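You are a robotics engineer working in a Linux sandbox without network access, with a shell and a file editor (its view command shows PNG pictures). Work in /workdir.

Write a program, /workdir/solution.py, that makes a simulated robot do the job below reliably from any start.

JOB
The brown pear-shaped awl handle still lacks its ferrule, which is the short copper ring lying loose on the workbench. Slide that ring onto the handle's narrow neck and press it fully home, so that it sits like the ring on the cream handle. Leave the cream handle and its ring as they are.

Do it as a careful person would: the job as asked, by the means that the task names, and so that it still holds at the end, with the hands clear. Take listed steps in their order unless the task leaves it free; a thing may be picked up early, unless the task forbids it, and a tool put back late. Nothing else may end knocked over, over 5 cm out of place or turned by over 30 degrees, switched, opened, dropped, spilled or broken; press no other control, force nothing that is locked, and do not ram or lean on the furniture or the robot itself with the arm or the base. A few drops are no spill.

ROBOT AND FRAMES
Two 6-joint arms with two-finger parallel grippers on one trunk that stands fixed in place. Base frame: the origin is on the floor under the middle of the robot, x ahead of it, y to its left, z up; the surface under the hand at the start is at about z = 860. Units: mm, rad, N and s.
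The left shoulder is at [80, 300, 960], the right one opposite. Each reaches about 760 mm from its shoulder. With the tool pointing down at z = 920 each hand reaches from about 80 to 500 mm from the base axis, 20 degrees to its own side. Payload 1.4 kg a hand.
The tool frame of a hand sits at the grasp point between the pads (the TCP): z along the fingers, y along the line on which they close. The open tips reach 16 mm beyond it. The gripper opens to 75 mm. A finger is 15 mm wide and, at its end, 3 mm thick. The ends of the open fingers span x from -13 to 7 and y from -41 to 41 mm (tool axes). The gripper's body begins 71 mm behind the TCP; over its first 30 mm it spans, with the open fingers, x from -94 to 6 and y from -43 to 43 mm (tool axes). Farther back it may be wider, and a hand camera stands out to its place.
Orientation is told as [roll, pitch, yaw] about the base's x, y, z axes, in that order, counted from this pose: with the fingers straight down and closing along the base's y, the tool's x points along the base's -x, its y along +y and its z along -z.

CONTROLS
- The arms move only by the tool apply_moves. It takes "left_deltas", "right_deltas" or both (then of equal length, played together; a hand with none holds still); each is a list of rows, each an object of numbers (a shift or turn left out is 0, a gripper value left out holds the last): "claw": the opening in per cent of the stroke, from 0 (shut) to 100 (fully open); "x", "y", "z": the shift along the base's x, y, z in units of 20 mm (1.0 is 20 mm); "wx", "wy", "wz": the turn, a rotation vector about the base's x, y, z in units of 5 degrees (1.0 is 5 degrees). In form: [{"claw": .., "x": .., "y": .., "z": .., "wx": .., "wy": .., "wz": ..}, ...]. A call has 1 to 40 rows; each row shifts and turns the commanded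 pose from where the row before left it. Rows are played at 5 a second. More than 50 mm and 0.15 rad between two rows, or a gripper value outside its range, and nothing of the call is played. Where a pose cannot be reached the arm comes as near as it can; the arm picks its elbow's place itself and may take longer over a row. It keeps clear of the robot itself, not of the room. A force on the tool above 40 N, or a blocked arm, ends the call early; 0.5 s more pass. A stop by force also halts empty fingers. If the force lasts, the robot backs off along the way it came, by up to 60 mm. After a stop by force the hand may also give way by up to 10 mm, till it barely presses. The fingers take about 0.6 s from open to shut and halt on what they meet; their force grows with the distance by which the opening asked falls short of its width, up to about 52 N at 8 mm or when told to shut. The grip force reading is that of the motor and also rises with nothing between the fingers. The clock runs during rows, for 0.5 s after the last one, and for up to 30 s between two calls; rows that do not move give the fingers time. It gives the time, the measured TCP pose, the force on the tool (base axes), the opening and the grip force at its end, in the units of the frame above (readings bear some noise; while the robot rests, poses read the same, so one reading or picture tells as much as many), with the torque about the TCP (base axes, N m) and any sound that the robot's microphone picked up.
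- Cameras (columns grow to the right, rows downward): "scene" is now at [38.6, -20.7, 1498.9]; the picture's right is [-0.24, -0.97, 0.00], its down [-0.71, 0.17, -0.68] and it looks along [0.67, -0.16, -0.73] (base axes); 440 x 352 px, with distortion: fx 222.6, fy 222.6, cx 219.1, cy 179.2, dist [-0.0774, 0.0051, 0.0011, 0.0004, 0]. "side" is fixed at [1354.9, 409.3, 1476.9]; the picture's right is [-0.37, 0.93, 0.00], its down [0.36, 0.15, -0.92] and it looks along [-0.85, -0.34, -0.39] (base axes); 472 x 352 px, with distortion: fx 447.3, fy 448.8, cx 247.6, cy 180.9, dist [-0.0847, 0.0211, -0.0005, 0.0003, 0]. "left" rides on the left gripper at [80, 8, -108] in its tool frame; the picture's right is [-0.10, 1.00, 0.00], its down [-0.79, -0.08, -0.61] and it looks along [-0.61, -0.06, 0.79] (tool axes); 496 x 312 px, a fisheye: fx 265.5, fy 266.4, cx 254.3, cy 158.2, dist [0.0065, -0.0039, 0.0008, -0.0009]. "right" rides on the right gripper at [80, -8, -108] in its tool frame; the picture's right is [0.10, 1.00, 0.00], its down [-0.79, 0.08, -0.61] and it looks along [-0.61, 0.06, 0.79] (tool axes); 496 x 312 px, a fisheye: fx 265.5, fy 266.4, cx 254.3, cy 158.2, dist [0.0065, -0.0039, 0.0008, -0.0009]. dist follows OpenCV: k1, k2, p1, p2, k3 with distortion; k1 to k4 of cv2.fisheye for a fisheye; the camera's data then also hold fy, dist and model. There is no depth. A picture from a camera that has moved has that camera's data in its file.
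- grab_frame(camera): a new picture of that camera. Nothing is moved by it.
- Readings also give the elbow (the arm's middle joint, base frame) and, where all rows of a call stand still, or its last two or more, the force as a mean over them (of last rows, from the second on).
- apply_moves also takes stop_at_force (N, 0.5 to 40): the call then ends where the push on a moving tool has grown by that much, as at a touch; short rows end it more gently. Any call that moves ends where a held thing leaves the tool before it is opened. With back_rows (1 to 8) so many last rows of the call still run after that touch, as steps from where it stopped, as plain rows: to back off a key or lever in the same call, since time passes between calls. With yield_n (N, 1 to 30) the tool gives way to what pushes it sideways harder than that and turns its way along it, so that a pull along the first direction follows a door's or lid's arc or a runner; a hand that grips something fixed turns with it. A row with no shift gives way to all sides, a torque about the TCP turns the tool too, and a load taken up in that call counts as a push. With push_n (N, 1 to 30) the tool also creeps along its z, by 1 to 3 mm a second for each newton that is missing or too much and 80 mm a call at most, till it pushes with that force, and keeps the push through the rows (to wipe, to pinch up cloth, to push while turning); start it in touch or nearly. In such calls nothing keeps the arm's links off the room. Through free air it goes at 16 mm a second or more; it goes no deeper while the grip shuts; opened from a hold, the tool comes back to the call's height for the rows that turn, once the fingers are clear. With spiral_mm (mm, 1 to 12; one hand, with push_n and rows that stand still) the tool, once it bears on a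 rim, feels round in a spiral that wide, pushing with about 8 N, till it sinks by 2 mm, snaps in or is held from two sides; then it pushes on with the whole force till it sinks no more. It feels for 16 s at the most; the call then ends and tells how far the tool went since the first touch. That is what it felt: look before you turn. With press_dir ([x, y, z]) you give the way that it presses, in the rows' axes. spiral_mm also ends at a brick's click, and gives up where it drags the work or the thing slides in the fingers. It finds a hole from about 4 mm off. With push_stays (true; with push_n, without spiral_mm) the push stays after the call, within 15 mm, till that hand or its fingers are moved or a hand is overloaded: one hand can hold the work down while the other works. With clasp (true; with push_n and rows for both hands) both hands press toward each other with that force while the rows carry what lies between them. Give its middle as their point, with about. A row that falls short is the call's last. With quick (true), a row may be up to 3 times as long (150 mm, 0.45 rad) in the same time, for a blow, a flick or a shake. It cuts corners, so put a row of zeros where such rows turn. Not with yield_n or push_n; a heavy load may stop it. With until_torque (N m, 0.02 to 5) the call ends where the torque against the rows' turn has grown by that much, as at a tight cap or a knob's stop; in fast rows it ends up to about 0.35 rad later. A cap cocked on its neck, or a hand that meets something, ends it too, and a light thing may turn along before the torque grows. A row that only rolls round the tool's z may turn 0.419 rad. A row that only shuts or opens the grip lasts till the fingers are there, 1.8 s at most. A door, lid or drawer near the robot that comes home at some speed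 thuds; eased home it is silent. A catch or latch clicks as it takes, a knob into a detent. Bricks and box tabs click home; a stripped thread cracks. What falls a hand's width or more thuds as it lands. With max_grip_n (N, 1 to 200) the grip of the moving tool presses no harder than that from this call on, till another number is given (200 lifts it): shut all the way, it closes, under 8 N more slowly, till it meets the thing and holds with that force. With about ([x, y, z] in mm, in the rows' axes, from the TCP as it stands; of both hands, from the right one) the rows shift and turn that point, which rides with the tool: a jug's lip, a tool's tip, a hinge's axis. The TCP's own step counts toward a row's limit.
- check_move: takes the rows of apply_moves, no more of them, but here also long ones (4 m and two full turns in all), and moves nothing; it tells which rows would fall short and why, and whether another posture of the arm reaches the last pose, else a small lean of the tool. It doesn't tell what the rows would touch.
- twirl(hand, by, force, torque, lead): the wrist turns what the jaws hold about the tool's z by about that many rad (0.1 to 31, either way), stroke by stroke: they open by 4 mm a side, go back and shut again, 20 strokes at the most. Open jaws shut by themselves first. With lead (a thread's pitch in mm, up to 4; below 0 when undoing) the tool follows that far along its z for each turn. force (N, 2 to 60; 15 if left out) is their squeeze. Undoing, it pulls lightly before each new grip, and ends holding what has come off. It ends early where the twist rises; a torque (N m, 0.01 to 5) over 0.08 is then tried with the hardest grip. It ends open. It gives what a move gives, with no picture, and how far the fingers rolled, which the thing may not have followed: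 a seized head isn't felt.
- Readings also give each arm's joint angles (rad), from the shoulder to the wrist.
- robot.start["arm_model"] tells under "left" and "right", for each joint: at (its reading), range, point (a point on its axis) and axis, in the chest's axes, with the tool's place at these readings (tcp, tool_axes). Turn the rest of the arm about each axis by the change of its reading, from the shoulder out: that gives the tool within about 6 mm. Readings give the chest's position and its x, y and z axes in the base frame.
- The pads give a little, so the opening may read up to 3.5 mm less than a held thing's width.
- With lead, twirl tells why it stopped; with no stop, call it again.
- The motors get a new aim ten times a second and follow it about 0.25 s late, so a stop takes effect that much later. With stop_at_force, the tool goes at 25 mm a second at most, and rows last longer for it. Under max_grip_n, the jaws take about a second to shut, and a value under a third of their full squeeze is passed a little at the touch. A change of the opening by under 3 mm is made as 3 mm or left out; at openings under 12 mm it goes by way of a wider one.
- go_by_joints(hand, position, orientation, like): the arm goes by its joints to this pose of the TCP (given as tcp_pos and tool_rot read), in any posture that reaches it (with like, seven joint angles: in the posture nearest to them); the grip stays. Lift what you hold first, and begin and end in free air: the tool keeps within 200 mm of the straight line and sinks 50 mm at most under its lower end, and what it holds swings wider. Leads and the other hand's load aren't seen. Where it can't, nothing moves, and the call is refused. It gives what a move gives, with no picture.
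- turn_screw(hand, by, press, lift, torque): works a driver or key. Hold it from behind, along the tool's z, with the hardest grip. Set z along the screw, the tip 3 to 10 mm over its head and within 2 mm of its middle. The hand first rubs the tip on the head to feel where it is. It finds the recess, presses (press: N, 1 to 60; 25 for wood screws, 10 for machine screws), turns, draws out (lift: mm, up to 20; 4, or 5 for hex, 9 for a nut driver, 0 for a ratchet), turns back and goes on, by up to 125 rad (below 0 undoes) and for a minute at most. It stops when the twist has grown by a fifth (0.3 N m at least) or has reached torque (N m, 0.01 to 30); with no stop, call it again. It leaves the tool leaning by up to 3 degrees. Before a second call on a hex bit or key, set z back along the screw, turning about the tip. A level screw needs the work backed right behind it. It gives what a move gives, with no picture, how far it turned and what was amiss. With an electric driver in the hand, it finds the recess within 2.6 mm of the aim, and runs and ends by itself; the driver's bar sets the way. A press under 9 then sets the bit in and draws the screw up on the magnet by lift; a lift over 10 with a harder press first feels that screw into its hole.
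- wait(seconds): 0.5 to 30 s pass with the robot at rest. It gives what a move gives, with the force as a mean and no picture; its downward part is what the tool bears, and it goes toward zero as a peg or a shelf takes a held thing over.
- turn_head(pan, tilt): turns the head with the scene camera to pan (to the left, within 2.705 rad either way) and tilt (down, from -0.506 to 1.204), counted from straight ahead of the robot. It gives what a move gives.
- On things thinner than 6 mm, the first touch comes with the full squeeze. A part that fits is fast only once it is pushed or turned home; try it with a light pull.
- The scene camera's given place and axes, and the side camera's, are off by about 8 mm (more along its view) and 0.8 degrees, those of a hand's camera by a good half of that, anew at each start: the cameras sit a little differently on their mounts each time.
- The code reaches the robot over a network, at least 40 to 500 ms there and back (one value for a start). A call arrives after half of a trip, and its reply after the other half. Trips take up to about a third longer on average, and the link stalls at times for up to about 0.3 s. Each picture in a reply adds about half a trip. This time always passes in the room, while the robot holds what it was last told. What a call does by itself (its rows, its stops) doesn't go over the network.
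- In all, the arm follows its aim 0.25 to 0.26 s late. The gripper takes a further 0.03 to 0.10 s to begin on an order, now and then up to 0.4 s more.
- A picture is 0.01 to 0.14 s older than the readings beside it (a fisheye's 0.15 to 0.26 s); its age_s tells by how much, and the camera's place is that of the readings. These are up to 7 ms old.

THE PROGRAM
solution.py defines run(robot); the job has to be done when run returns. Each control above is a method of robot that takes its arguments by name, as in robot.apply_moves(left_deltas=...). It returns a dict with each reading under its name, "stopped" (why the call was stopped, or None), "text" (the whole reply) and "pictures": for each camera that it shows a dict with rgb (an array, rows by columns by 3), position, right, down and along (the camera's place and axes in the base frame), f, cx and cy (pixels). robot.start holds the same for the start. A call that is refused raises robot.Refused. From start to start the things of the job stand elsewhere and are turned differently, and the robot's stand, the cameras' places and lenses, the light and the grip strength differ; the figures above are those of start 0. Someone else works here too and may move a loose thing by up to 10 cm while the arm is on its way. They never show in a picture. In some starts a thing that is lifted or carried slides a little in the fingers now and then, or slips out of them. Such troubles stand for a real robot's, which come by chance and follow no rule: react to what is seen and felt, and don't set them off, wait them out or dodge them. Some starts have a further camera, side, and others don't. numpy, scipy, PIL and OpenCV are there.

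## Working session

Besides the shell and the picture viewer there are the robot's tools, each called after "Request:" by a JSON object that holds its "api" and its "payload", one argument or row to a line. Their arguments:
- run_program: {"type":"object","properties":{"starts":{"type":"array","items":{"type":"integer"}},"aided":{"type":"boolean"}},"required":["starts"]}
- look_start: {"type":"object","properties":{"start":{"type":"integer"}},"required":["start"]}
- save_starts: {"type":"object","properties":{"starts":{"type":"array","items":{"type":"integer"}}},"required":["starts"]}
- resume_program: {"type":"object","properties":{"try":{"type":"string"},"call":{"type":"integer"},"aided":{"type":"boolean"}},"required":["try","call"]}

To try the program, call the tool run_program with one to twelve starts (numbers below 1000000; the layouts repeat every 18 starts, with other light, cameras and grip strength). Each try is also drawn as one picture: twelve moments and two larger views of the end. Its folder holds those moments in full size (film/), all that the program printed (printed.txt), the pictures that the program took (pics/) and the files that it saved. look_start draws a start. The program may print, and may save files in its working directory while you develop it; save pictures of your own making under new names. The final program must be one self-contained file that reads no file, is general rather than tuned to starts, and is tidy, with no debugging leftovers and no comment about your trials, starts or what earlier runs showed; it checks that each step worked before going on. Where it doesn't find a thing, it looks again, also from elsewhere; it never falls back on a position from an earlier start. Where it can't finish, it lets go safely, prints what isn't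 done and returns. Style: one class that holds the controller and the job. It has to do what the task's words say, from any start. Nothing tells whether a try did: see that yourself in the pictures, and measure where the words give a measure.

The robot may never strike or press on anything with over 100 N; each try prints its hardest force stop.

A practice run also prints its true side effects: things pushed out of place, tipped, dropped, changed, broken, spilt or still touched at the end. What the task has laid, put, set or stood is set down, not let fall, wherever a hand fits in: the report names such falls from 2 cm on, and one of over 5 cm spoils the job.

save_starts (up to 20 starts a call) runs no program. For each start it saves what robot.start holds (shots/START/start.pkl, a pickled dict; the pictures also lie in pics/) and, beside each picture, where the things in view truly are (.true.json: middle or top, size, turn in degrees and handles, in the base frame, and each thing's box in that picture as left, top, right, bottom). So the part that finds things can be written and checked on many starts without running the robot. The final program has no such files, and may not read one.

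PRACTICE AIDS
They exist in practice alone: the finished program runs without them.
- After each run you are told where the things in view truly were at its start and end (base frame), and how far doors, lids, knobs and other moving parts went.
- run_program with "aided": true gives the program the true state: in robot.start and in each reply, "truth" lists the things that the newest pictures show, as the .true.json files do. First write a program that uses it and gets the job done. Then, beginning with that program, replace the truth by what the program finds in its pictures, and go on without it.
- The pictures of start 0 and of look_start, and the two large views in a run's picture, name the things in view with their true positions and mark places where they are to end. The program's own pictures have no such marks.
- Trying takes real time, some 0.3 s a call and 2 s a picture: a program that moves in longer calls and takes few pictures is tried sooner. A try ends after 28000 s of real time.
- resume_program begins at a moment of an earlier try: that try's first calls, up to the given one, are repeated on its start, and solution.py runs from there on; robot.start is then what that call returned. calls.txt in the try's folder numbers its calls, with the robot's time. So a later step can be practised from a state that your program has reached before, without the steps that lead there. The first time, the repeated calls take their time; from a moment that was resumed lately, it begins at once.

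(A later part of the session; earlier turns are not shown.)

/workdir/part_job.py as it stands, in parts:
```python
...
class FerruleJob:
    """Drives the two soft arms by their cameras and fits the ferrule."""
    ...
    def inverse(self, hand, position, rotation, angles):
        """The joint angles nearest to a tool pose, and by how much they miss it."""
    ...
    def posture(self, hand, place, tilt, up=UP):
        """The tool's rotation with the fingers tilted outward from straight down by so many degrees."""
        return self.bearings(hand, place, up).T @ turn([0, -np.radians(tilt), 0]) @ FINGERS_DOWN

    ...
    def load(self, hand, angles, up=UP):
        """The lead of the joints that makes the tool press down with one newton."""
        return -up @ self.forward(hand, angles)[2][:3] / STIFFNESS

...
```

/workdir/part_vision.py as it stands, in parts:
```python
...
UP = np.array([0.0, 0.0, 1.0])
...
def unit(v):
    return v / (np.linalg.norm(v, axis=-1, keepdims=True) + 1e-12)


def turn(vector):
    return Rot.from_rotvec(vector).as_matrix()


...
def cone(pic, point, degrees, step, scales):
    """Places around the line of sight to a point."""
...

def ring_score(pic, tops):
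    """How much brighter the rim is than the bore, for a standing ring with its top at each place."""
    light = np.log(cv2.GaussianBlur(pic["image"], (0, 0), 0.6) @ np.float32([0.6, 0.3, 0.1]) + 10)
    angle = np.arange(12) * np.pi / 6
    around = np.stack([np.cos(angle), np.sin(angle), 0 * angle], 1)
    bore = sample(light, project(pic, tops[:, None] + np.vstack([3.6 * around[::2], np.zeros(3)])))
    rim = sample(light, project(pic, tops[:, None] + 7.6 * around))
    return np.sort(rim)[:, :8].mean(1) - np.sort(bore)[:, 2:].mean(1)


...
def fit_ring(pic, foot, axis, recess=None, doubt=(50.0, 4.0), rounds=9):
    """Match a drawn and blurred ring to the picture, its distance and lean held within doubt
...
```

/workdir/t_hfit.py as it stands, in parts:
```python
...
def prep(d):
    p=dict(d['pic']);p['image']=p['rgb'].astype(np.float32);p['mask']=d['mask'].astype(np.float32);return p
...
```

```bash
cd /workdir; cat part_vision.py part_job.py > mod.py; cat > t_reach.py <<'EOF'
from mod import *
import pickle
class R: start=pickle.load(open('shots/0/start.pkl','rb'))
s=FerruleJob(R);h='right'
for z in (880,916,955,975,990):
    o=[]
    for t in (15,22,26,30,35,40,45,50,55,60,65,70):
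        for r in range(780,300,-2):
            p=np.array([60+r*np.cos(.4),-300+r*np.sin(.4),z]);q,m=s.inverse(h,p,s.posture(h,p,t),s.arm[h]['at'])
            if m<.3: break
        o.append(f"{t}:{r}")
    print(z,*o)
for t,z in ((30,975),):
  for r in range(470,560,8):
    p=np.array([60+r*np.cos(.4),-300+r*np.sin(.4),z]);q,m=s.inverse(h,p,s.posture(h,p,t),s.arm[h]['at']);print(r,np.round(q,2),round(m,1))
EOF
python t_reach.py
```

```text
880 15:528 22:560 26:578 30:596 35:618 40:640 45:660 50:680 55:698 60:716 65:732 70:744
916 15:516 22:546 26:564 30:584 35:606 40:628 45:650 50:670 55:690 60:708 65:726 70:740
955 15:496 22:528 26:548 30:566 35:590 40:612 45:636 50:658 55:678 60:698 65:716 70:732
975 15:484 22:518 26:536 30:556 35:580 40:604 45:628 50:650 55:672 60:692 65:710 70:728
990 15:474 22:510 26:528 30:548 35:572 40:596 45:620 50:644 55:666 60:686 65:706 70:724
470 [ 0.4   0.45  1.32  0.84  1.57 -0.  ] 0.0
478 [ 0.4   0.49  1.27  0.86  1.57 -0.  ] 0.0
486 [ 0.4   0.52  1.22  0.87  1.57 -0.  ] 0.0
494 [ 0.4   0.56  1.16  0.89  1.57 -0.  ] 0.0
502 [ 0.4   0.6   1.1   0.92  1.57 -0.  ] 0.0
510 [ 0.4   0.64  1.04  0.94  1.57 -0.  ] 0.0
518 [ 0.4   0.68  0.96  0.97  1.57 -0.  ] 0.0
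526 [ 0.4   0.73  0.88  1.    1.57 -0.  ] 0.0
534 [ 0.4   0.78  0.79  1.04  1.57 -0.  ] 0.0
542 [ 0.4   0.85  0.68  1.09  1.57 -0.  ] 0.0
550 [ 0.4   0.93  0.53  1.16  1.57 -0.  ] 0.0
558 [ 0.4   1.08  0.24  1.3   1.57 -0.  ] 1.0
```

```bash
cd /workdir; python - <<'EOF'
s=open('part_vision.py').read()
s=s.replace('''def ring_score(pic, tops):
    """How much brighter the rim is than the bore, for a standing ring with its top at each place."""''','''def ring_score(pic, tops, axis):
    """How much brighter the rim is than the bore, for a ring with its top at each place."""''')
s=s.replace("around = np.stack([np.cos(angle), np.sin(angle), 0 * angle], 1)","around = np.stack([np.cos(angle), np.sin(angle), 0 * angle], 1) @ turn(np.cross(axis, UP))")
open('part_vision.py','w').write(s)
EOF
cat > t_held3.py <<'EOF'
import sys,pickle
from t_hfit import *
def ang(a): return np.degrees(np.arctan2(-a[0],-a[2]))
for f in sys.argv[1:]:
    D=pickle.load(open(f+'/data.pkl','rb'));print(f)
    L=[x for x in D if x['tag'].startswith('ring')];x=L[-1];pos,R=x['pose']
    up=unit(sum(unit(np.r_[np.radians(y['fits'][0][2]),1]) for y in L[-3:]))
    p=prep(x);foot,ax,q,_=fit_ring(p,x['fits'][0][1],up)
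    held=(foot-pos)@R*[1,0,1],unit(up@R*[1,0,1]);print(' bench',held[0],'%.1f'%ang(held[1]))
    for x in [x for x in D if x['tag'].startswith('slide')][:14:2]:
        p=prep(x);pos,R=x['pose'];o=[];foot,axis=pos+R@held[0],R@held[1]
        tops=cone(p,foot+14*axis,2.5,.4,(1,));sc=ring_score(p,tops,axis);top=tops[sc.argmax()]
        o.append(f"{(top-14*axis-pos)@R} s{sc.max():.2f}")
        for st in (foot,top-14*axis):
            a,b,q,_=fit_ring(p,st,axis,doubt=(.05,2));o.append(f"{(a-pos)@R} {ang(b@R):.1f} {q:.2f}")
        print(x['n'],' | '.join(o))
EOF
python t_held3.py runs/023_start{7,19,21} runs/021_start{7,19}
```

```text
runs/023_start7
 bench [ 4.4  0.  20.6] 30.0
31 [ 5.3  0.5 21.1] s1.08 | [ 5.2  0.6 20.6] 32.6 0.94 | [ 5.2  0.3 21.1] 30.3 0.96
35 [ 4.9  0.1 20.9] s1.12 | [ 5.  -0.1 20.9] 30.2 0.96 | [ 5.  0. 21.] 29.8 0.96
40 [ 5.3  0.5 21.1] s1.18 | [ 4.9  0.2 20.9] 29.5 0.94 | [ 5.2  0.3 21. ] 30.0 0.97
44 [ 5.2  0.5 21.1] s1.00 | [ 5.5  0.5 20.5] 35.4 0.91 | [ 5.2  0.2 21.1] 30.0 0.96
49 [ 5.2  0.1 21.1] s1.11 | [ 5.4 -0.1 20.4] 35.6 0.91 | [ 5.2  0.  21.1] 30.1 0.96
54 [ 5.3  0.5 21.1] s1.21 | [ 5.   0.2 21. ] 29.4 0.95 | [ 5.2  0.4 21.1] 30.0 0.97
58 [ 4.9  0.5 20.9] s1.18 | [ 5.   0.5 20.9] 29.9 0.96 | [ 5.1  0.4 21. ] 30.1 0.97
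runs/023_start19
 bench [ 6.7  0.  19.4] 30.4
46 [ 8.1 -0.3 20.3] s1.61 | [ 8.2 -0.6 19.6] 36.1 0.95 | [ 8.  -0.5 20.2] 31.2 0.97
50 [ 8.1 -0.7 20.4] s1.31 | [ 8.3 -0.3 19.6] 36.7 0.80 | [ 8.  -0.8 20.3] 30.3 0.96
55 [ 7.7 -0.3 20.1] s1.46 | [ 8.3 -0.1 19.5] 37.0 0.89 | [ 7.9 -0.3 20.2] 30.6 0.96
59 [ 7.7 -0.3 20.1] s1.48 | [ 8.2 -0.3 19.5] 36.8 0.89 | [ 7.9 -0.3 20.2] 30.7 0.96
64 [ 8.1 -0.3 20.3] s1.36 | [ 8.4 -0.2 19.6] 37.1 0.85 | [ 8.  -0.4 20.3] 30.5 0.96
69 [ 7.7 -0.7 20.1] s1.60 | [ 8.  -0.5 19.4] 36.6 0.90 | [ 7.8 -0.6 20.1] 30.6 0.97
73 [ 8.1  0.1 20.3] s1.56 | [ 8.2 -0.1 19.6] 36.3 0.87 | [ 8.  -0.2 20.3] 30.8 0.97
runs/023_start21
 bench [ 4.9  0.  22.7] 41.3
47 [ 5.   0.  22.7] s0.74 | [ 5.   0.  22.8] 40.6 0.94 | [ 5.   0.  22.8] 40.6 0.94
51 [ 5.3 -0.  22.9] s0.86 | [ 5.  -0.3 22.6] 42.0 0.92 | [ 5.  -0.8 22.9] 40.1 0.90
55 [ 5.   0.4 22.7] s0.79 | [ 4.8 -0.5 22.8] 39.9 0.92 | [ 4.9 -0.3 22.8] 40.6 0.92
60 [ 5.3 -0.  22.9] s0.87 | [ 5.4 -0.6 22.9] 41.7 0.94 | [ 5.4 -0.6 22.9] 42.1 0.93
64 [ 4.9  0.  22.7] s0.43 | [ 4.8  0.4 22.8] 39.5 0.93 | [ 4.7  0.4 22.8] 38.9 0.93
69 [ 5.   0.4 22.6] s0.85 | [ 4.7 -0.3 22.7] 40.3 0.92 | [ 5.2  0.2 22.6] 42.5 0.92
75 [ 5.   0.4 22.6] s0.84 | [ 5.1 -0.3 22.7] 41.3 0.94 | [ 5.3 -0.1 22.7] 42.2 0.94
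runs/021_start7
 bench [ 7.2  0.  21.5] 30.3
27 [ 8.4  0.4 22.2] s1.12 | [ 8.2  0.7 21.5] 34.0 0.95 | [ 8.2  0.3 22. ] 30.7 0.96
31 [ 8.4  0.5 22.1] s1.24 | [ 8.6  0.1 21.4] 37.0 0.89 | [ 8.3  0.2 22.1] 30.4 0.97
37 [ 8.4  0.5 22.1] s1.30 | [ 8.9  0.7 21.4] 37.6 0.86 | [ 8.5  0.4 22.2] 30.7 0.97
43 [ 8.3  0.1 22.2] s1.35 | [ 8.7  0.3 21.4] 37.3 0.89 | [ 8.3  0.2 22.1] 30.4 0.97
48 [ 8.4  0.5 22.2] s1.05 | [ 8.3  0.2 21.5] 34.8 0.94 | [ 8.1 -0.  22. ] 30.3 0.96
53 [ 8.3  0.1 22.2] s1.33 | [ 8.9  0.1 21.5] 37.3 0.88 | [ 8.5  0.1 22.2] 30.5 0.97
58 [ 8.3  0.1 22.2] s1.43 | [ 8.7  0.2 21.4] 37.1 0.90 | [ 8.4  0.2 22.2] 30.6 0.97
runs/021_start19
 bench [ 5.7  0.  19.5] 30.2
44 [ 5.7 -0.3 19.6] s1.74 | [ 5.7 -0.4 19.5] 30.5 0.98 | [ 5.7 -0.4 19.5] 30.5 0.97
48 [ 5.7  0.5 19.5] s1.29 | [ 5.7  0.4 19.5] 30.2 0.95 | [ 5.7  0.4 19.5] 30.2 0.96
54 [ 6.1 -0.3 19.8] s1.29 | [ 6.  -0.5 19.7] 30.1 0.96 | [ 6.  -0.5 19.8] 30.0 0.96
59 [ 5.7 -0.3 19.6] s1.69 | [ 5.9 -0.3 19.6] 30.5 0.97 | [ 5.9 -0.4 19.6] 30.5 0.96
64 [ 5.7 -0.3 19.6] s1.34 | [ 5.7 -0.3 19.5] 30.3 0.95 | [ 5.7 -0.2 19.5] 30.2 0.95
69 [ 5.4 -0.7 19.3] s1.75 | [ 5.6 -0.9 19.4] 30.9 0.97 | [ 5.5 -0.9 19.4] 30.5 0.97
74 [ 5.7  0.1 19.5] s1.29 | [ 5.6  0.1 19.5] 30.0 0.96 | [ 5.6  0.1 19.5] 30.0 0.96
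```

```bash
cd /workdir && ls && cat part_vision.py
```

```text
common.py
dataset.py
exp1.py
exp10.py
exp11.py
exp2.py
exp20.py
exp21.py
exp22.py
exp3.py
exp4.py
exp5.py
exp6.py
exp7.py
exp8.py
exp9.py
exp_head.py
exp_head2.py
hfits.pkl
kin.py
mod.py
part_dev.py
part_job.py
part_vision.py
part_vision_old.py
pics
probe_head.py
rfits.pkl
runs
shots
show.py
solution.py
start0
strip.py
t_finger.py
t_finger2.py
t_fric.py
t_glob.py
t_glob2.py
t_handle.py
t_held.py
t_held2.py
t_held3.py
t_hfit.py
t_hfit2.py
t_moves.py
t_moves2.py
t_moves3.py
t_new.py
t_profile.py
t_reach.py
t_ring.py
t_ring2.py
t_seat.py
t_tap.py
tools_truth.py
vh.py
vis.py
vis2.py
vr.py
vw.py
"""Slide the loose copper ring onto the neck of the walnut awl handle and press it home.

Lengths are in mm, forces in N. A part's pose is the middle of its foot and its axis. The arms
read their poses some degrees wrong, so each part is measured by the camera of the hand that goes
for it, again and again on the way.
"""
import cv2
import numpy as np
from scipy.interpolate import CubicSpline
from scipy.ndimage import gaussian_filter1d
from scipy.spatial.transform import Rotation as Rot

UP = np.array([0.0, 0.0, 1.0])
BENCH_Z = 860.0

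# The parts: the handle's radius over its height, its neck with the pilot hole, and the ring.
PROFILE = CubicSpline(
    [0, 2, 5, 9, 14, 19, 25, 31, 37, 43, 49, 55, 60, 63.5, 66],
    [11.5, 14.4, 16.6, 18.1, 19.15, 19.3, 18.8, 17.35, 15.2, 12.5, 10.55, 9.8, 10.5, 10.7, 10.35],
    bc_type="natural")
WAIST_Z, SHOULDER_Z, TOP_Z = 56.0, 66.0, 80.0
NECK_R, PILOT_R = 6.25, 1.5
RING_R, BORE_R, RING_H = 7.95, 6.3, 14.0


# ---------------------------------------------------------------- geometry and cameras

def unit(v):
    return v / (np.linalg.norm(v, axis=-1, keepdims=True) + 1e-12)


def turn(vector):
    return Rot.from_rotvec(vector).as_matrix()


def turn_between(start, end):
    return Rot.from_matrix(end @ start.T).as_rotvec()


def project(pic, points):
    """Pixels of points in a hand camera's fisheye picture."""
    d = points - pic["position"]
    x, y, k = d @ pic["right"], d @ pic["down"], pic["dist"]
    r = np.hypot(x, y) + 1e-9
    t = np.arctan2(r, d @ pic["along"])
    s = t * t
    gain = t * (1 + s * (k[0] + s * (k[1] + s * (k[2] + s * k[3])))) / r
    return np.stack([pic["cx"] + pic["f"] * x * gain, pic["cy"] + pic["fy"] * y * gain], -1)


def rays(pic, pixels):
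    lens = np.array([[pic["f"], 0, pic["cx"]], [0, pic["fy"], pic["cy"]], [0, 0, 1]])
    flat = cv2.fisheye.undistortPoints(pixels.reshape(-1, 1, 2).astype(float), lens, pic["dist"])
    flat = flat.reshape(pixels.shape)
    return unit(flat[..., :1] * pic["right"] + flat[..., 1:] * pic["down"] + pic["along"])


def sample(image, pixels):
    """The image's values at any array of pixels."""
    count = pixels.size // 2
    grid = np.resize(pixels.astype(np.float32), (count // 1000 + 1, 1000, 2))
    values = cv2.remap(image, grid, None, cv2.INTER_LINEAR, borderMode=cv2.BORDER_REPLICATE)
    return values.reshape(-1, *image.shape[2:])[:count].reshape(pixels.shape[:-1] + image.shape[2:])


def hidden(pic, points):
    """Whether points are masked or outside the picture."""
    return sample(pic["mask"], project(pic, points)) > 0.5


def cover(pic, points):
    """Mask what the hull of the points hides."""
    hull = cv2.convexHull(np.round(project(pic, points)).astype(np.int32))
    cv2.fillConvexPoly(pic["mask"], hull, 1.0)
    cv2.polylines(pic["mask"], [hull], True, 1.0, 4)


def hue(rgb):
    """Yellowness of a warm colour: high on walnut, low on the red bench."""
    return np.clip((rgb[..., 1] - rgb[..., 2]) / (np.abs(rgb[..., 0] - rgb[..., 2]) + 10), 0, 0.7)


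def cone(pic, point, degrees, step, scales):
    """Places around the line of sight to a point."""
    sight = point - pic["position"]
    side = unit(np.cross(sight, UP))
    above = unit(np.cross(side, sight))
    half = np.linalg.norm(sight) * np.radians(degrees)
    a, b = (g.reshape(-1, 1) for g in np.meshgrid(*[np.arange(-half, half, step)] * 2))
    return np.vstack([pic["position"] + (sight + a * side + b * above) * s for s in scales])


def level(pic, height, step):
    """Places at a height that the picture shows within an arm's length and a half."""
    rows, columns = pic["mask"].shape
    pixels = np.stack(np.meshgrid(np.arange(6, columns - 6, step), np.arange(6, rows - 6, step)), -1)
    sight = rays(pic, pixels.reshape(-1, 2))
    distance = (height - pic["position"][2]) / np.minimum(sight[:, 2], -1e-3)
    return (pic["position"] + sight * distance[:, None])[(distance > 0) & (distance < 750)]


def peaks(places, scores, count, gap):
    """The best places with their scores, no two within the gap."""
    found, scores = [], scores.copy()
    while len(found) < count and len(scores) and np.isfinite(scores.max()):
        best = scores.argmax()
        found.append((places[best], scores[best]))
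        scores[np.linalg.norm(places - places[best], axis=1) < gap] = -np.inf
    return found


def axes_seen(pic, point, axis):
    """The point's distance from the camera along and across an axis, and two ways across it."""
    sight = point - pic["position"]
    across = sight - (sight @ axis) * axis
    return sight @ axis, np.linalg.norm(across), unit(across), np.cross(axis, unit(across))


# ---------------------------------------------------------------- fitting outlines to edges

def slopes(pic, points, normals, moves):
    """Pixel shifts of outline points along their normals for each of some unit moves."""
    pixels = project(pic, points)
    return np.stack([np.sum((project(pic, points + 0.1 * m) - pixels) * normals, 1) * 10 for m in moves], 1)


def strips(pic, pixels, normals, width):
    """Colours across an outline, in half pixels."""
    across = pixels[:, None] + np.arange(-width - 4, width + 4.01, 0.5)[:, None] * normals[:, None]
    along = (normals[:, ::-1] * [1, -1])[:, None]
    return sum(sample(pic["image"], across + k * along) for k in (-1, 0, 1)) / 3


def derivative(values, blur):
    return gaussian_filter1d(values, 2 * blur, 1, order=1) * 5 * blur


def on_strips(strength, offsets):
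    """Each strip's strength at an offset in pixels from its middle."""
    last = strength.shape[1] - 1
    at = np.clip(last / 2 + 2 * offsets, 0, last - 1e-3)
    index, strip = at.astype(int), np.arange(len(strength))
    return strength[strip, index] * (1 + index - at) + strength[strip, index + 1] * (at - index)


def best_move(strength, slope, width, weight, drift):
    """The move that lays an outline on the strongest edges, held back by a weighted prior."""
    random = np.random.default_rng(0)
    shape = np.linalg.cholesky(np.linalg.inv(slope.T @ slope / len(slope) + np.diag((weight * width / 2) ** 2)))
    best = np.zeros(len(weight))
    for k in range(7):
        moves = best + 0.45 * width / 2 ** k * random.normal(size=(1500 if k < 2 else 400, len(best))) @ shape.T
        moves[0] = best
        value = on_strips(strength, moves @ slope.T).sum(1) - 0.15 * np.sum(((drift + moves) * weight) ** 2, 1)
        best = moves[value.argmax()]
    return best


def mount_shift(pic, position, rotation, opening):
    """How far the camera sits from its told place, in tool axes, from the edges of the fingers."""
    points, tangents = [], []
    for side in (1, -1):
        for z in np.arange(-32, 12.1, 2):
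            points.append([np.interp(z, [-32, 12], [-38.2, -7.6]), side * opening / 2, z])
            tangents.append([0.57, 0, 0.82])
        for z in np.arange(-43, 12.1, 1.5):
            thickness = np.interp(z, [-41, -26, -11, 4, 16], [19.2, 12.8, 6.7, 4.1, 1.2])
            points.append([6.8, side * (opening / 2 + thickness), z])
            tangents.append([0, -side * 0.3, 0.95])
        for y in (-0.5, 0, 0.5):
            points.append([5.5, side * (opening / 2 + y), 16])
            tangents.append([0, 1, 0])
    points, tangents = np.array(points) @ rotation.T + position, np.array(tangents) @ rotation.T
    shift = np.zeros(3)
    for width, blur in ((16, 2.0), (5, 1.0), (2, 0.8)):
        pixels = project(pic, points - shift)
        normals = unit(project(pic, points - shift + 0.1 * tangents) - pixels)[:, ::-1] * [1, -1]
        change = derivative(strips(pic, pixels, normals, width), blur)
        edge = np.sqrt(change.mean(-1) ** 2 + 3 * (change[..., 0] - change[..., 1]) ** 2)
        slope = slopes(pic, points - shift, normals, np.eye(3))
        shift -= best_move(edge / (edge + 30), slope, width, np.zeros(3), np.zeros(3))
    return rotation.T @ shift


# ---------------------------------------------------------------- the handle

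def handle_score(pic, feet, axis):
    """How well a handle standing at each of the feet explains the picture's hues."""
    hues = hue(cv2.GaussianBlur(pic["image"], (0, 0), 1))

    def at(points):
        return sample(hues, project(pic, points))

    sight = unit(feet + 40 * axis - pic["position"])
    side = unit(np.cross(sight, axis))
    below = np.cross(sight, side)
    heights = np.linspace(8, 63, 9)[:, None]
    middles, radii = feet[:, None] + heights * axis, PROFILE(heights)
    inside = at(middles)
    steps = [np.minimum(at(middles + s * (radii - 3.5)), inside) - at(middles + s * (radii + 4.5))
             for s in (side[:, None], -side[:, None])]
    for angle in (-0.7, 0, 0.7):
        way, belly = np.cos(angle) * below + np.sin(angle) * side, feet + 17 * axis
        steps.append((at(belly + 14 * way) - at(belly + 24 * way))[:, None])
    steps = np.clip(np.hstack(steps), -0.05, 0.12)
    return steps.mean(1) - 0.35 * steps.std(1) - 0.4 * inside.std(1)


def handle_outline(pic, foot, axis, neck):
    """Evenly spread points of the handle's silhouette, and their outward normals in the picture."""
    along, across, away, side = axes_seen(pic, foot, axis)
    body = np.r_[np.arange(0, 12, 0.15), np.arange(12, SHOULDER_Z, 0.5)]
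    stub = np.arange(SHOULDER_Z + 0.5, TOP_Z, 0.5)
    z, radius, flare = np.r_[body, stub], np.r_[PROFILE(body), 0 * stub + neck], np.r_[PROFILE(body, 1), 0 * stub]
    cosine = (flare * (along + z) - radius) / across
    z, radius, flare, cosine = (v[np.abs(cosine) < 1, None] for v in (z, radius, flare, cosine))
    points, normals = [], []
    for sign in (1, -1):
        out = cosine * away + sign * np.sqrt(1 - cosine ** 2) * side
        points.append(foot + z * axis + radius * out)
        normals.append(unit(out - flare * axis))
    angle = (np.arange(48)[:, None] + 0.5) * np.pi / 24
    out = np.cos(angle) * away + np.sin(angle) * side
    for z, radius in ((0, PROFILE(0)), (SHOULDER_Z, PROFILE(SHOULDER_Z)), (TOP_Z, neck)):
        points.append(foot + z * axis + radius * out)
        normal = unit(np.cross(np.cross(axis, out), points[-1] - pic["position"]))
        normals.append(normal * np.sign(np.sum(normal * out, 1, keepdims=True)))
    points, normals = np.vstack(points), np.vstack(normals)

    beside = points + 0.3 * normals
    lines = beside[:, None] + np.arange(-24, 25)[:, None] * unit(beside - pic["position"])[:, None] - foot
    z = lines @ axis
    solid = np.where(z > SHOULDER_Z, neck, PROFILE(np.clip(z, 0, SHOULDER_Z))) * (z > 0) * (z < TOP_Z)
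    free = (np.sum(lines ** 2, -1) - z ** 2 >= solid ** 2).all(1) & ~hidden(pic, points)
    pixels, keep = project(pic, points), []
    for k in range(len(points)):
        if free[k]:
            keep.append(k)
            free &= np.sum((pixels - pixels[k]) ** 2, 1) > 2.5 ** 2
    points, normals, pixels = points[keep], normals[keep], pixels[keep]
    tangents = project(pic, points + 0.1 * np.cross(normals, unit(points - pic["position"]))) - pixels
    flat = unit(tangents)[:, ::-1] * [1, -1]
    return points, flat * np.sign(np.sum(flat * (project(pic, points + 0.1 * normals) - pixels), 1, keepdims=True))


def edge_offsets(edge):
    """Where each strip's nearest strong edge lies, in pixels from its middle, and a weight for it."""
    offsets = (np.arange(edge.shape[1]) - edge.shape[1] // 2) / 2
    peak = np.zeros(edge.shape, bool)
    peak[:, 1:-1] = (edge[:, 1:-1] >= edge[:, :-2]) & (edge[:, 1:-1] >= edge[:, 2:])
    index = np.clip((peak * edge * np.exp(-offsets ** 2 / 4.5)).argmax(1), 1, edge.shape[1] - 2)
    before, top, after = (edge[np.arange(len(edge)), index + k] for k in (-1, 0, 1))
    fraction = np.clip((after - before) / np.maximum(2 * top - before - after, 1e-6), -2, 2) / 4
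    return offsets[index] + fraction, top / (top + 0.2)


def fit_handle(pic, foot, up, neck, doubt):
    """Lay the handle's outline on the picture's edges, first by search and then by least squares.
    Its lean along the view shows poorly, so that is held to up within doubt (degrees).
    Gives foot, axis and quality."""
    expected, axis = foot + 40 * up, up
    weight = np.array([0.1, 0.1, 0.1, 0.25, 1 / doubt])
    for width, blur in ((8, 1.5), (4, 1.0), (2, 0.8), (2, 0.8), (2, 0.8), (2, 0.8)):
        points, normals = handle_outline(pic, foot, axis, neck)
        if len(points) < 20:
            return foot, axis, 0.0
        colours = strips(pic, project(pic, points), normals, width)
        change = derivative(colours, blur) / (gaussian_filter1d(colours, 4 * blur + 4, 1) + 10)
        edge = np.sqrt(change.mean(-1) ** 2 + 6 * np.sum(np.diff(change) ** 2, -1))
        strength = edge / (edge + 0.3)
        middle = foot + 40 * axis
        hinges = np.array(axes_seen(pic, middle, axis)[2:])
        slope = slopes(pic, points, normals, [*np.eye(3), *(np.radians(np.cross(h, points - middle)) for h in hinges)])
        drift = np.r_[middle - expected, hinges @ np.degrees(np.cross(up, axis))]
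        if width > 2:
            fall = np.maximum(-derivative(hue(colours), blur), 0)
            move = best_move(strength + 0.7 * fall / (fall + 0.1), slope, width, weight, drift)
        else:
            offsets, trust = edge_offsets(edge)
            move = np.zeros(5)
            for _ in range(5):
                pull = slope.T * 4 * trust ** 2 / (1 + ((offsets - slope @ move) / 0.35) ** 2)
                move = np.linalg.solve(pull @ slope + np.diag(weight ** 2), pull @ offsets - weight ** 2 * drift)
        axis = turn(np.radians(move[3:] @ hinges)) @ axis
        foot = middle + move[:3] - 40 * axis
    on, inside, outside = (on_strips(strength, slope @ move + d).mean() for d in (0, -2.5, 2.5))
    return foot, axis, on - (inside + outside) / 2


# ---------------------------------------------------------------- the ring

def ring_score(pic, tops, axis):
    """How much brighter the rim is than the bore, for a ring with its top at each place."""
    light = np.log(cv2.GaussianBlur(pic["image"], (0, 0), 0.6) @ np.float32([0.6, 0.3, 0.1]) + 10)
    angle = np.arange(12) * np.pi / 6
    around = np.stack([np.cos(angle), np.sin(angle), 0 * angle], 1) @ turn(np.cross(axis, UP))
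    bore = sample(light, project(pic, tops[:, None] + np.vstack([3.6 * around[::2], np.zeros(3)])))
    rim = sample(light, project(pic, tops[:, None] + 7.6 * around))
    return np.sort(rim)[:, :8].mean(1) - np.sort(bore)[:, 2:].mean(1)


def ring_layers(sight, eye, axis, recess):
    """Shares of background, bore, rim and shaded wall in each ray from an eye (told from the
    ring's foot), and each ray's distance from the ring's axis. With a recess, the neck's end
    with its pilot hole lies that deep in the bore."""
    def within(distance, radius):
        return np.clip(0.5 - (distance - radius) / (1.5 * np.hypot(*np.gradient(distance)) + 1e-6), 0, 1)

    height = eye @ axis
    away = unit(height * axis - eye)
    x, y, z = sight @ away, sight @ np.cross(axis, away), sight @ axis
    flat = np.hypot(x, y)
    side, ahead, fall = -(eye @ away) * y / flat, -(eye @ away) * x / flat, np.minimum(z / flat, -1e-3)

    def beyond(z):
        return np.clip((z - height) / fall - ahead, -60, 60)

    at_top = np.hypot(side, beyond(RING_H))
    nearest = np.hypot(side, np.clip(0, beyond(RING_H), beyond(0)))
    top, bore = within(at_top, RING_R), within(at_top, BORE_R)
    rim, wall = top - bore, np.maximum(within(nearest, RING_R) - top, 0)
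    across = np.clip(side / RING_R, -1, 1)
    rise = np.clip((height + fall * (ahead - RING_R * np.sqrt(1 - across ** 2))) / RING_H, 0, 1) ** 2
    layers = [1 - top - wall, bore, bore * across, bore * across ** 2, rim, rim * across, rim * beyond(RING_H) / RING_R]
    for knot in np.linspace(-1, 1, 7):
        band = wall * np.maximum(0, 1 - 3 * np.abs(across - knot))
        layers += [band * rise, band * (1 - rise)]
    if recess is not None:
        at_end = np.hypot(side, beyond(RING_H - recess))
        layers += [np.minimum(within(at_end, BORE_R), bore), within(at_end, PILOT_R)]
    return np.stack(layers, -1).astype(np.float32), nearest


def fit_ring(pic, foot, axis, recess=None, doubt=(50.0, 4.0), rounds=9):
    """Match a drawn and blurred ring to the picture, its distance and lean held within doubt
    (mm, degrees). Gives foot, axis, quality and recess."""
    middle = foot + RING_H / 2 * axis
    distance = np.linalg.norm(middle - pic["position"])
    scale, centre = pic["f"] / distance, project(pic, middle)
    half = int(10.6 * scale + 4)
    size, corner = 2 * half + 1, np.round(centre) - half
    pixels = corner + np.stack(np.meshgrid(*[np.arange(size)] * 2), -1).reshape(-1, 2)
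    colours = sample(pic["image"], pixels)
    sight = rays(pic, corner + np.stack(np.meshgrid(*[np.arange(2 * size) / 2 - 0.25] * 2), -1)).astype(np.float32)
    a, b = ((pixels - centre) / half).T
    smooth = np.stack([1 + 0 * a, a, b, a * a, a * b, b * b], 1)
    hinges = np.array(axes_seen(pic, middle, axis)[2:])
    view = unit(middle - pic["position"])
    ways = np.array([hinges[1], np.cross(view, hinges[1]), view])

    def pose(x):
        tilted = turn(np.radians(x[3:5] @ hinges)) @ axis
        return middle + x[:3] @ ways - RING_H / 2 * tilted, tilted

    def drawn(x):
        place, tilted = pose(x)
        layers, nearest = ring_layers(sight, pic["position"] - place, tilted, None if recess is None else x[6])
        layers = cv2.GaussianBlur(layers, (0, 0), 2 * max(x[5], 0.2))
        layers = layers.reshape(size, 2, size, 2, -1).mean((1, 3)).reshape(size * size, -1)
        return np.hstack([layers[:, :1] * smooth, layers[:, 1:]]), nearest[::2, ::2].ravel()

    def misfit(basis):
        basis, wanted = basis * weight[:, None], colours * weight[:, None]
        return basis @ np.linalg.solve(basis.T @ basis + 0.01 * np.eye(basis.shape[1]), basis.T @ wanted) - wanted

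    def residuals(x, noise):
        return np.r_[misfit(drawn(x)[0]).ravel() / noise, x[2] / doubt[0], x[3:5] / doubt[1], (x[5] - 0.9) / 0.5]

    x = np.array([0, 0, 0, 0, 0, 0.9] + ([] if recess is None else [recess]))
    probes = np.array([0.05, 0.05, 0.01 * distance, 0.5, 0.5, 0.025, 0.05])[:len(x)]
    limits = np.array([1, 1, 0.06 * distance, 4, 4, 0.3, 0.6])[:len(x)]
    weight = window = np.clip((RING_R + 1 - drawn(x)[1]) * scale + 3, 0, 1) * (1 - sample(pic["mask"], pixels))
    if np.sum(window > 0.5) < 40:
        return foot, axis, 0.0, recess
    for k in range(rounds):
        if k in (2, 4):
            error = np.linalg.norm(misfit(drawn(x)[0]), axis=1) / np.maximum(weight, 1e-3)
            weight = window / np.hypot(1, error / (2.5 * np.median(error[window > 0.5]) + 1e-3))
        noise = np.sqrt(3 * np.sum(misfit(drawn(x)[0]) ** 2) / np.sum(weight ** 2)) + 1e-3
        now = residuals(x, noise)
        slope = np.stack([(residuals(x + d, noise) - now) / d.sum() for d in np.diag(probes)], 1)
        step = -np.linalg.solve(slope.T @ slope + 1e-6 * np.eye(len(x)), slope.T @ now)
        x = x + step / max(1, np.max(np.abs(step) / limits))
    quality = 1 - np.sum(misfit(drawn(x)[0]) ** 2) / (np.sum(misfit(smooth) ** 2) + 1e-3)
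    return *pose(x), quality, None if recess is None else x[6]
```

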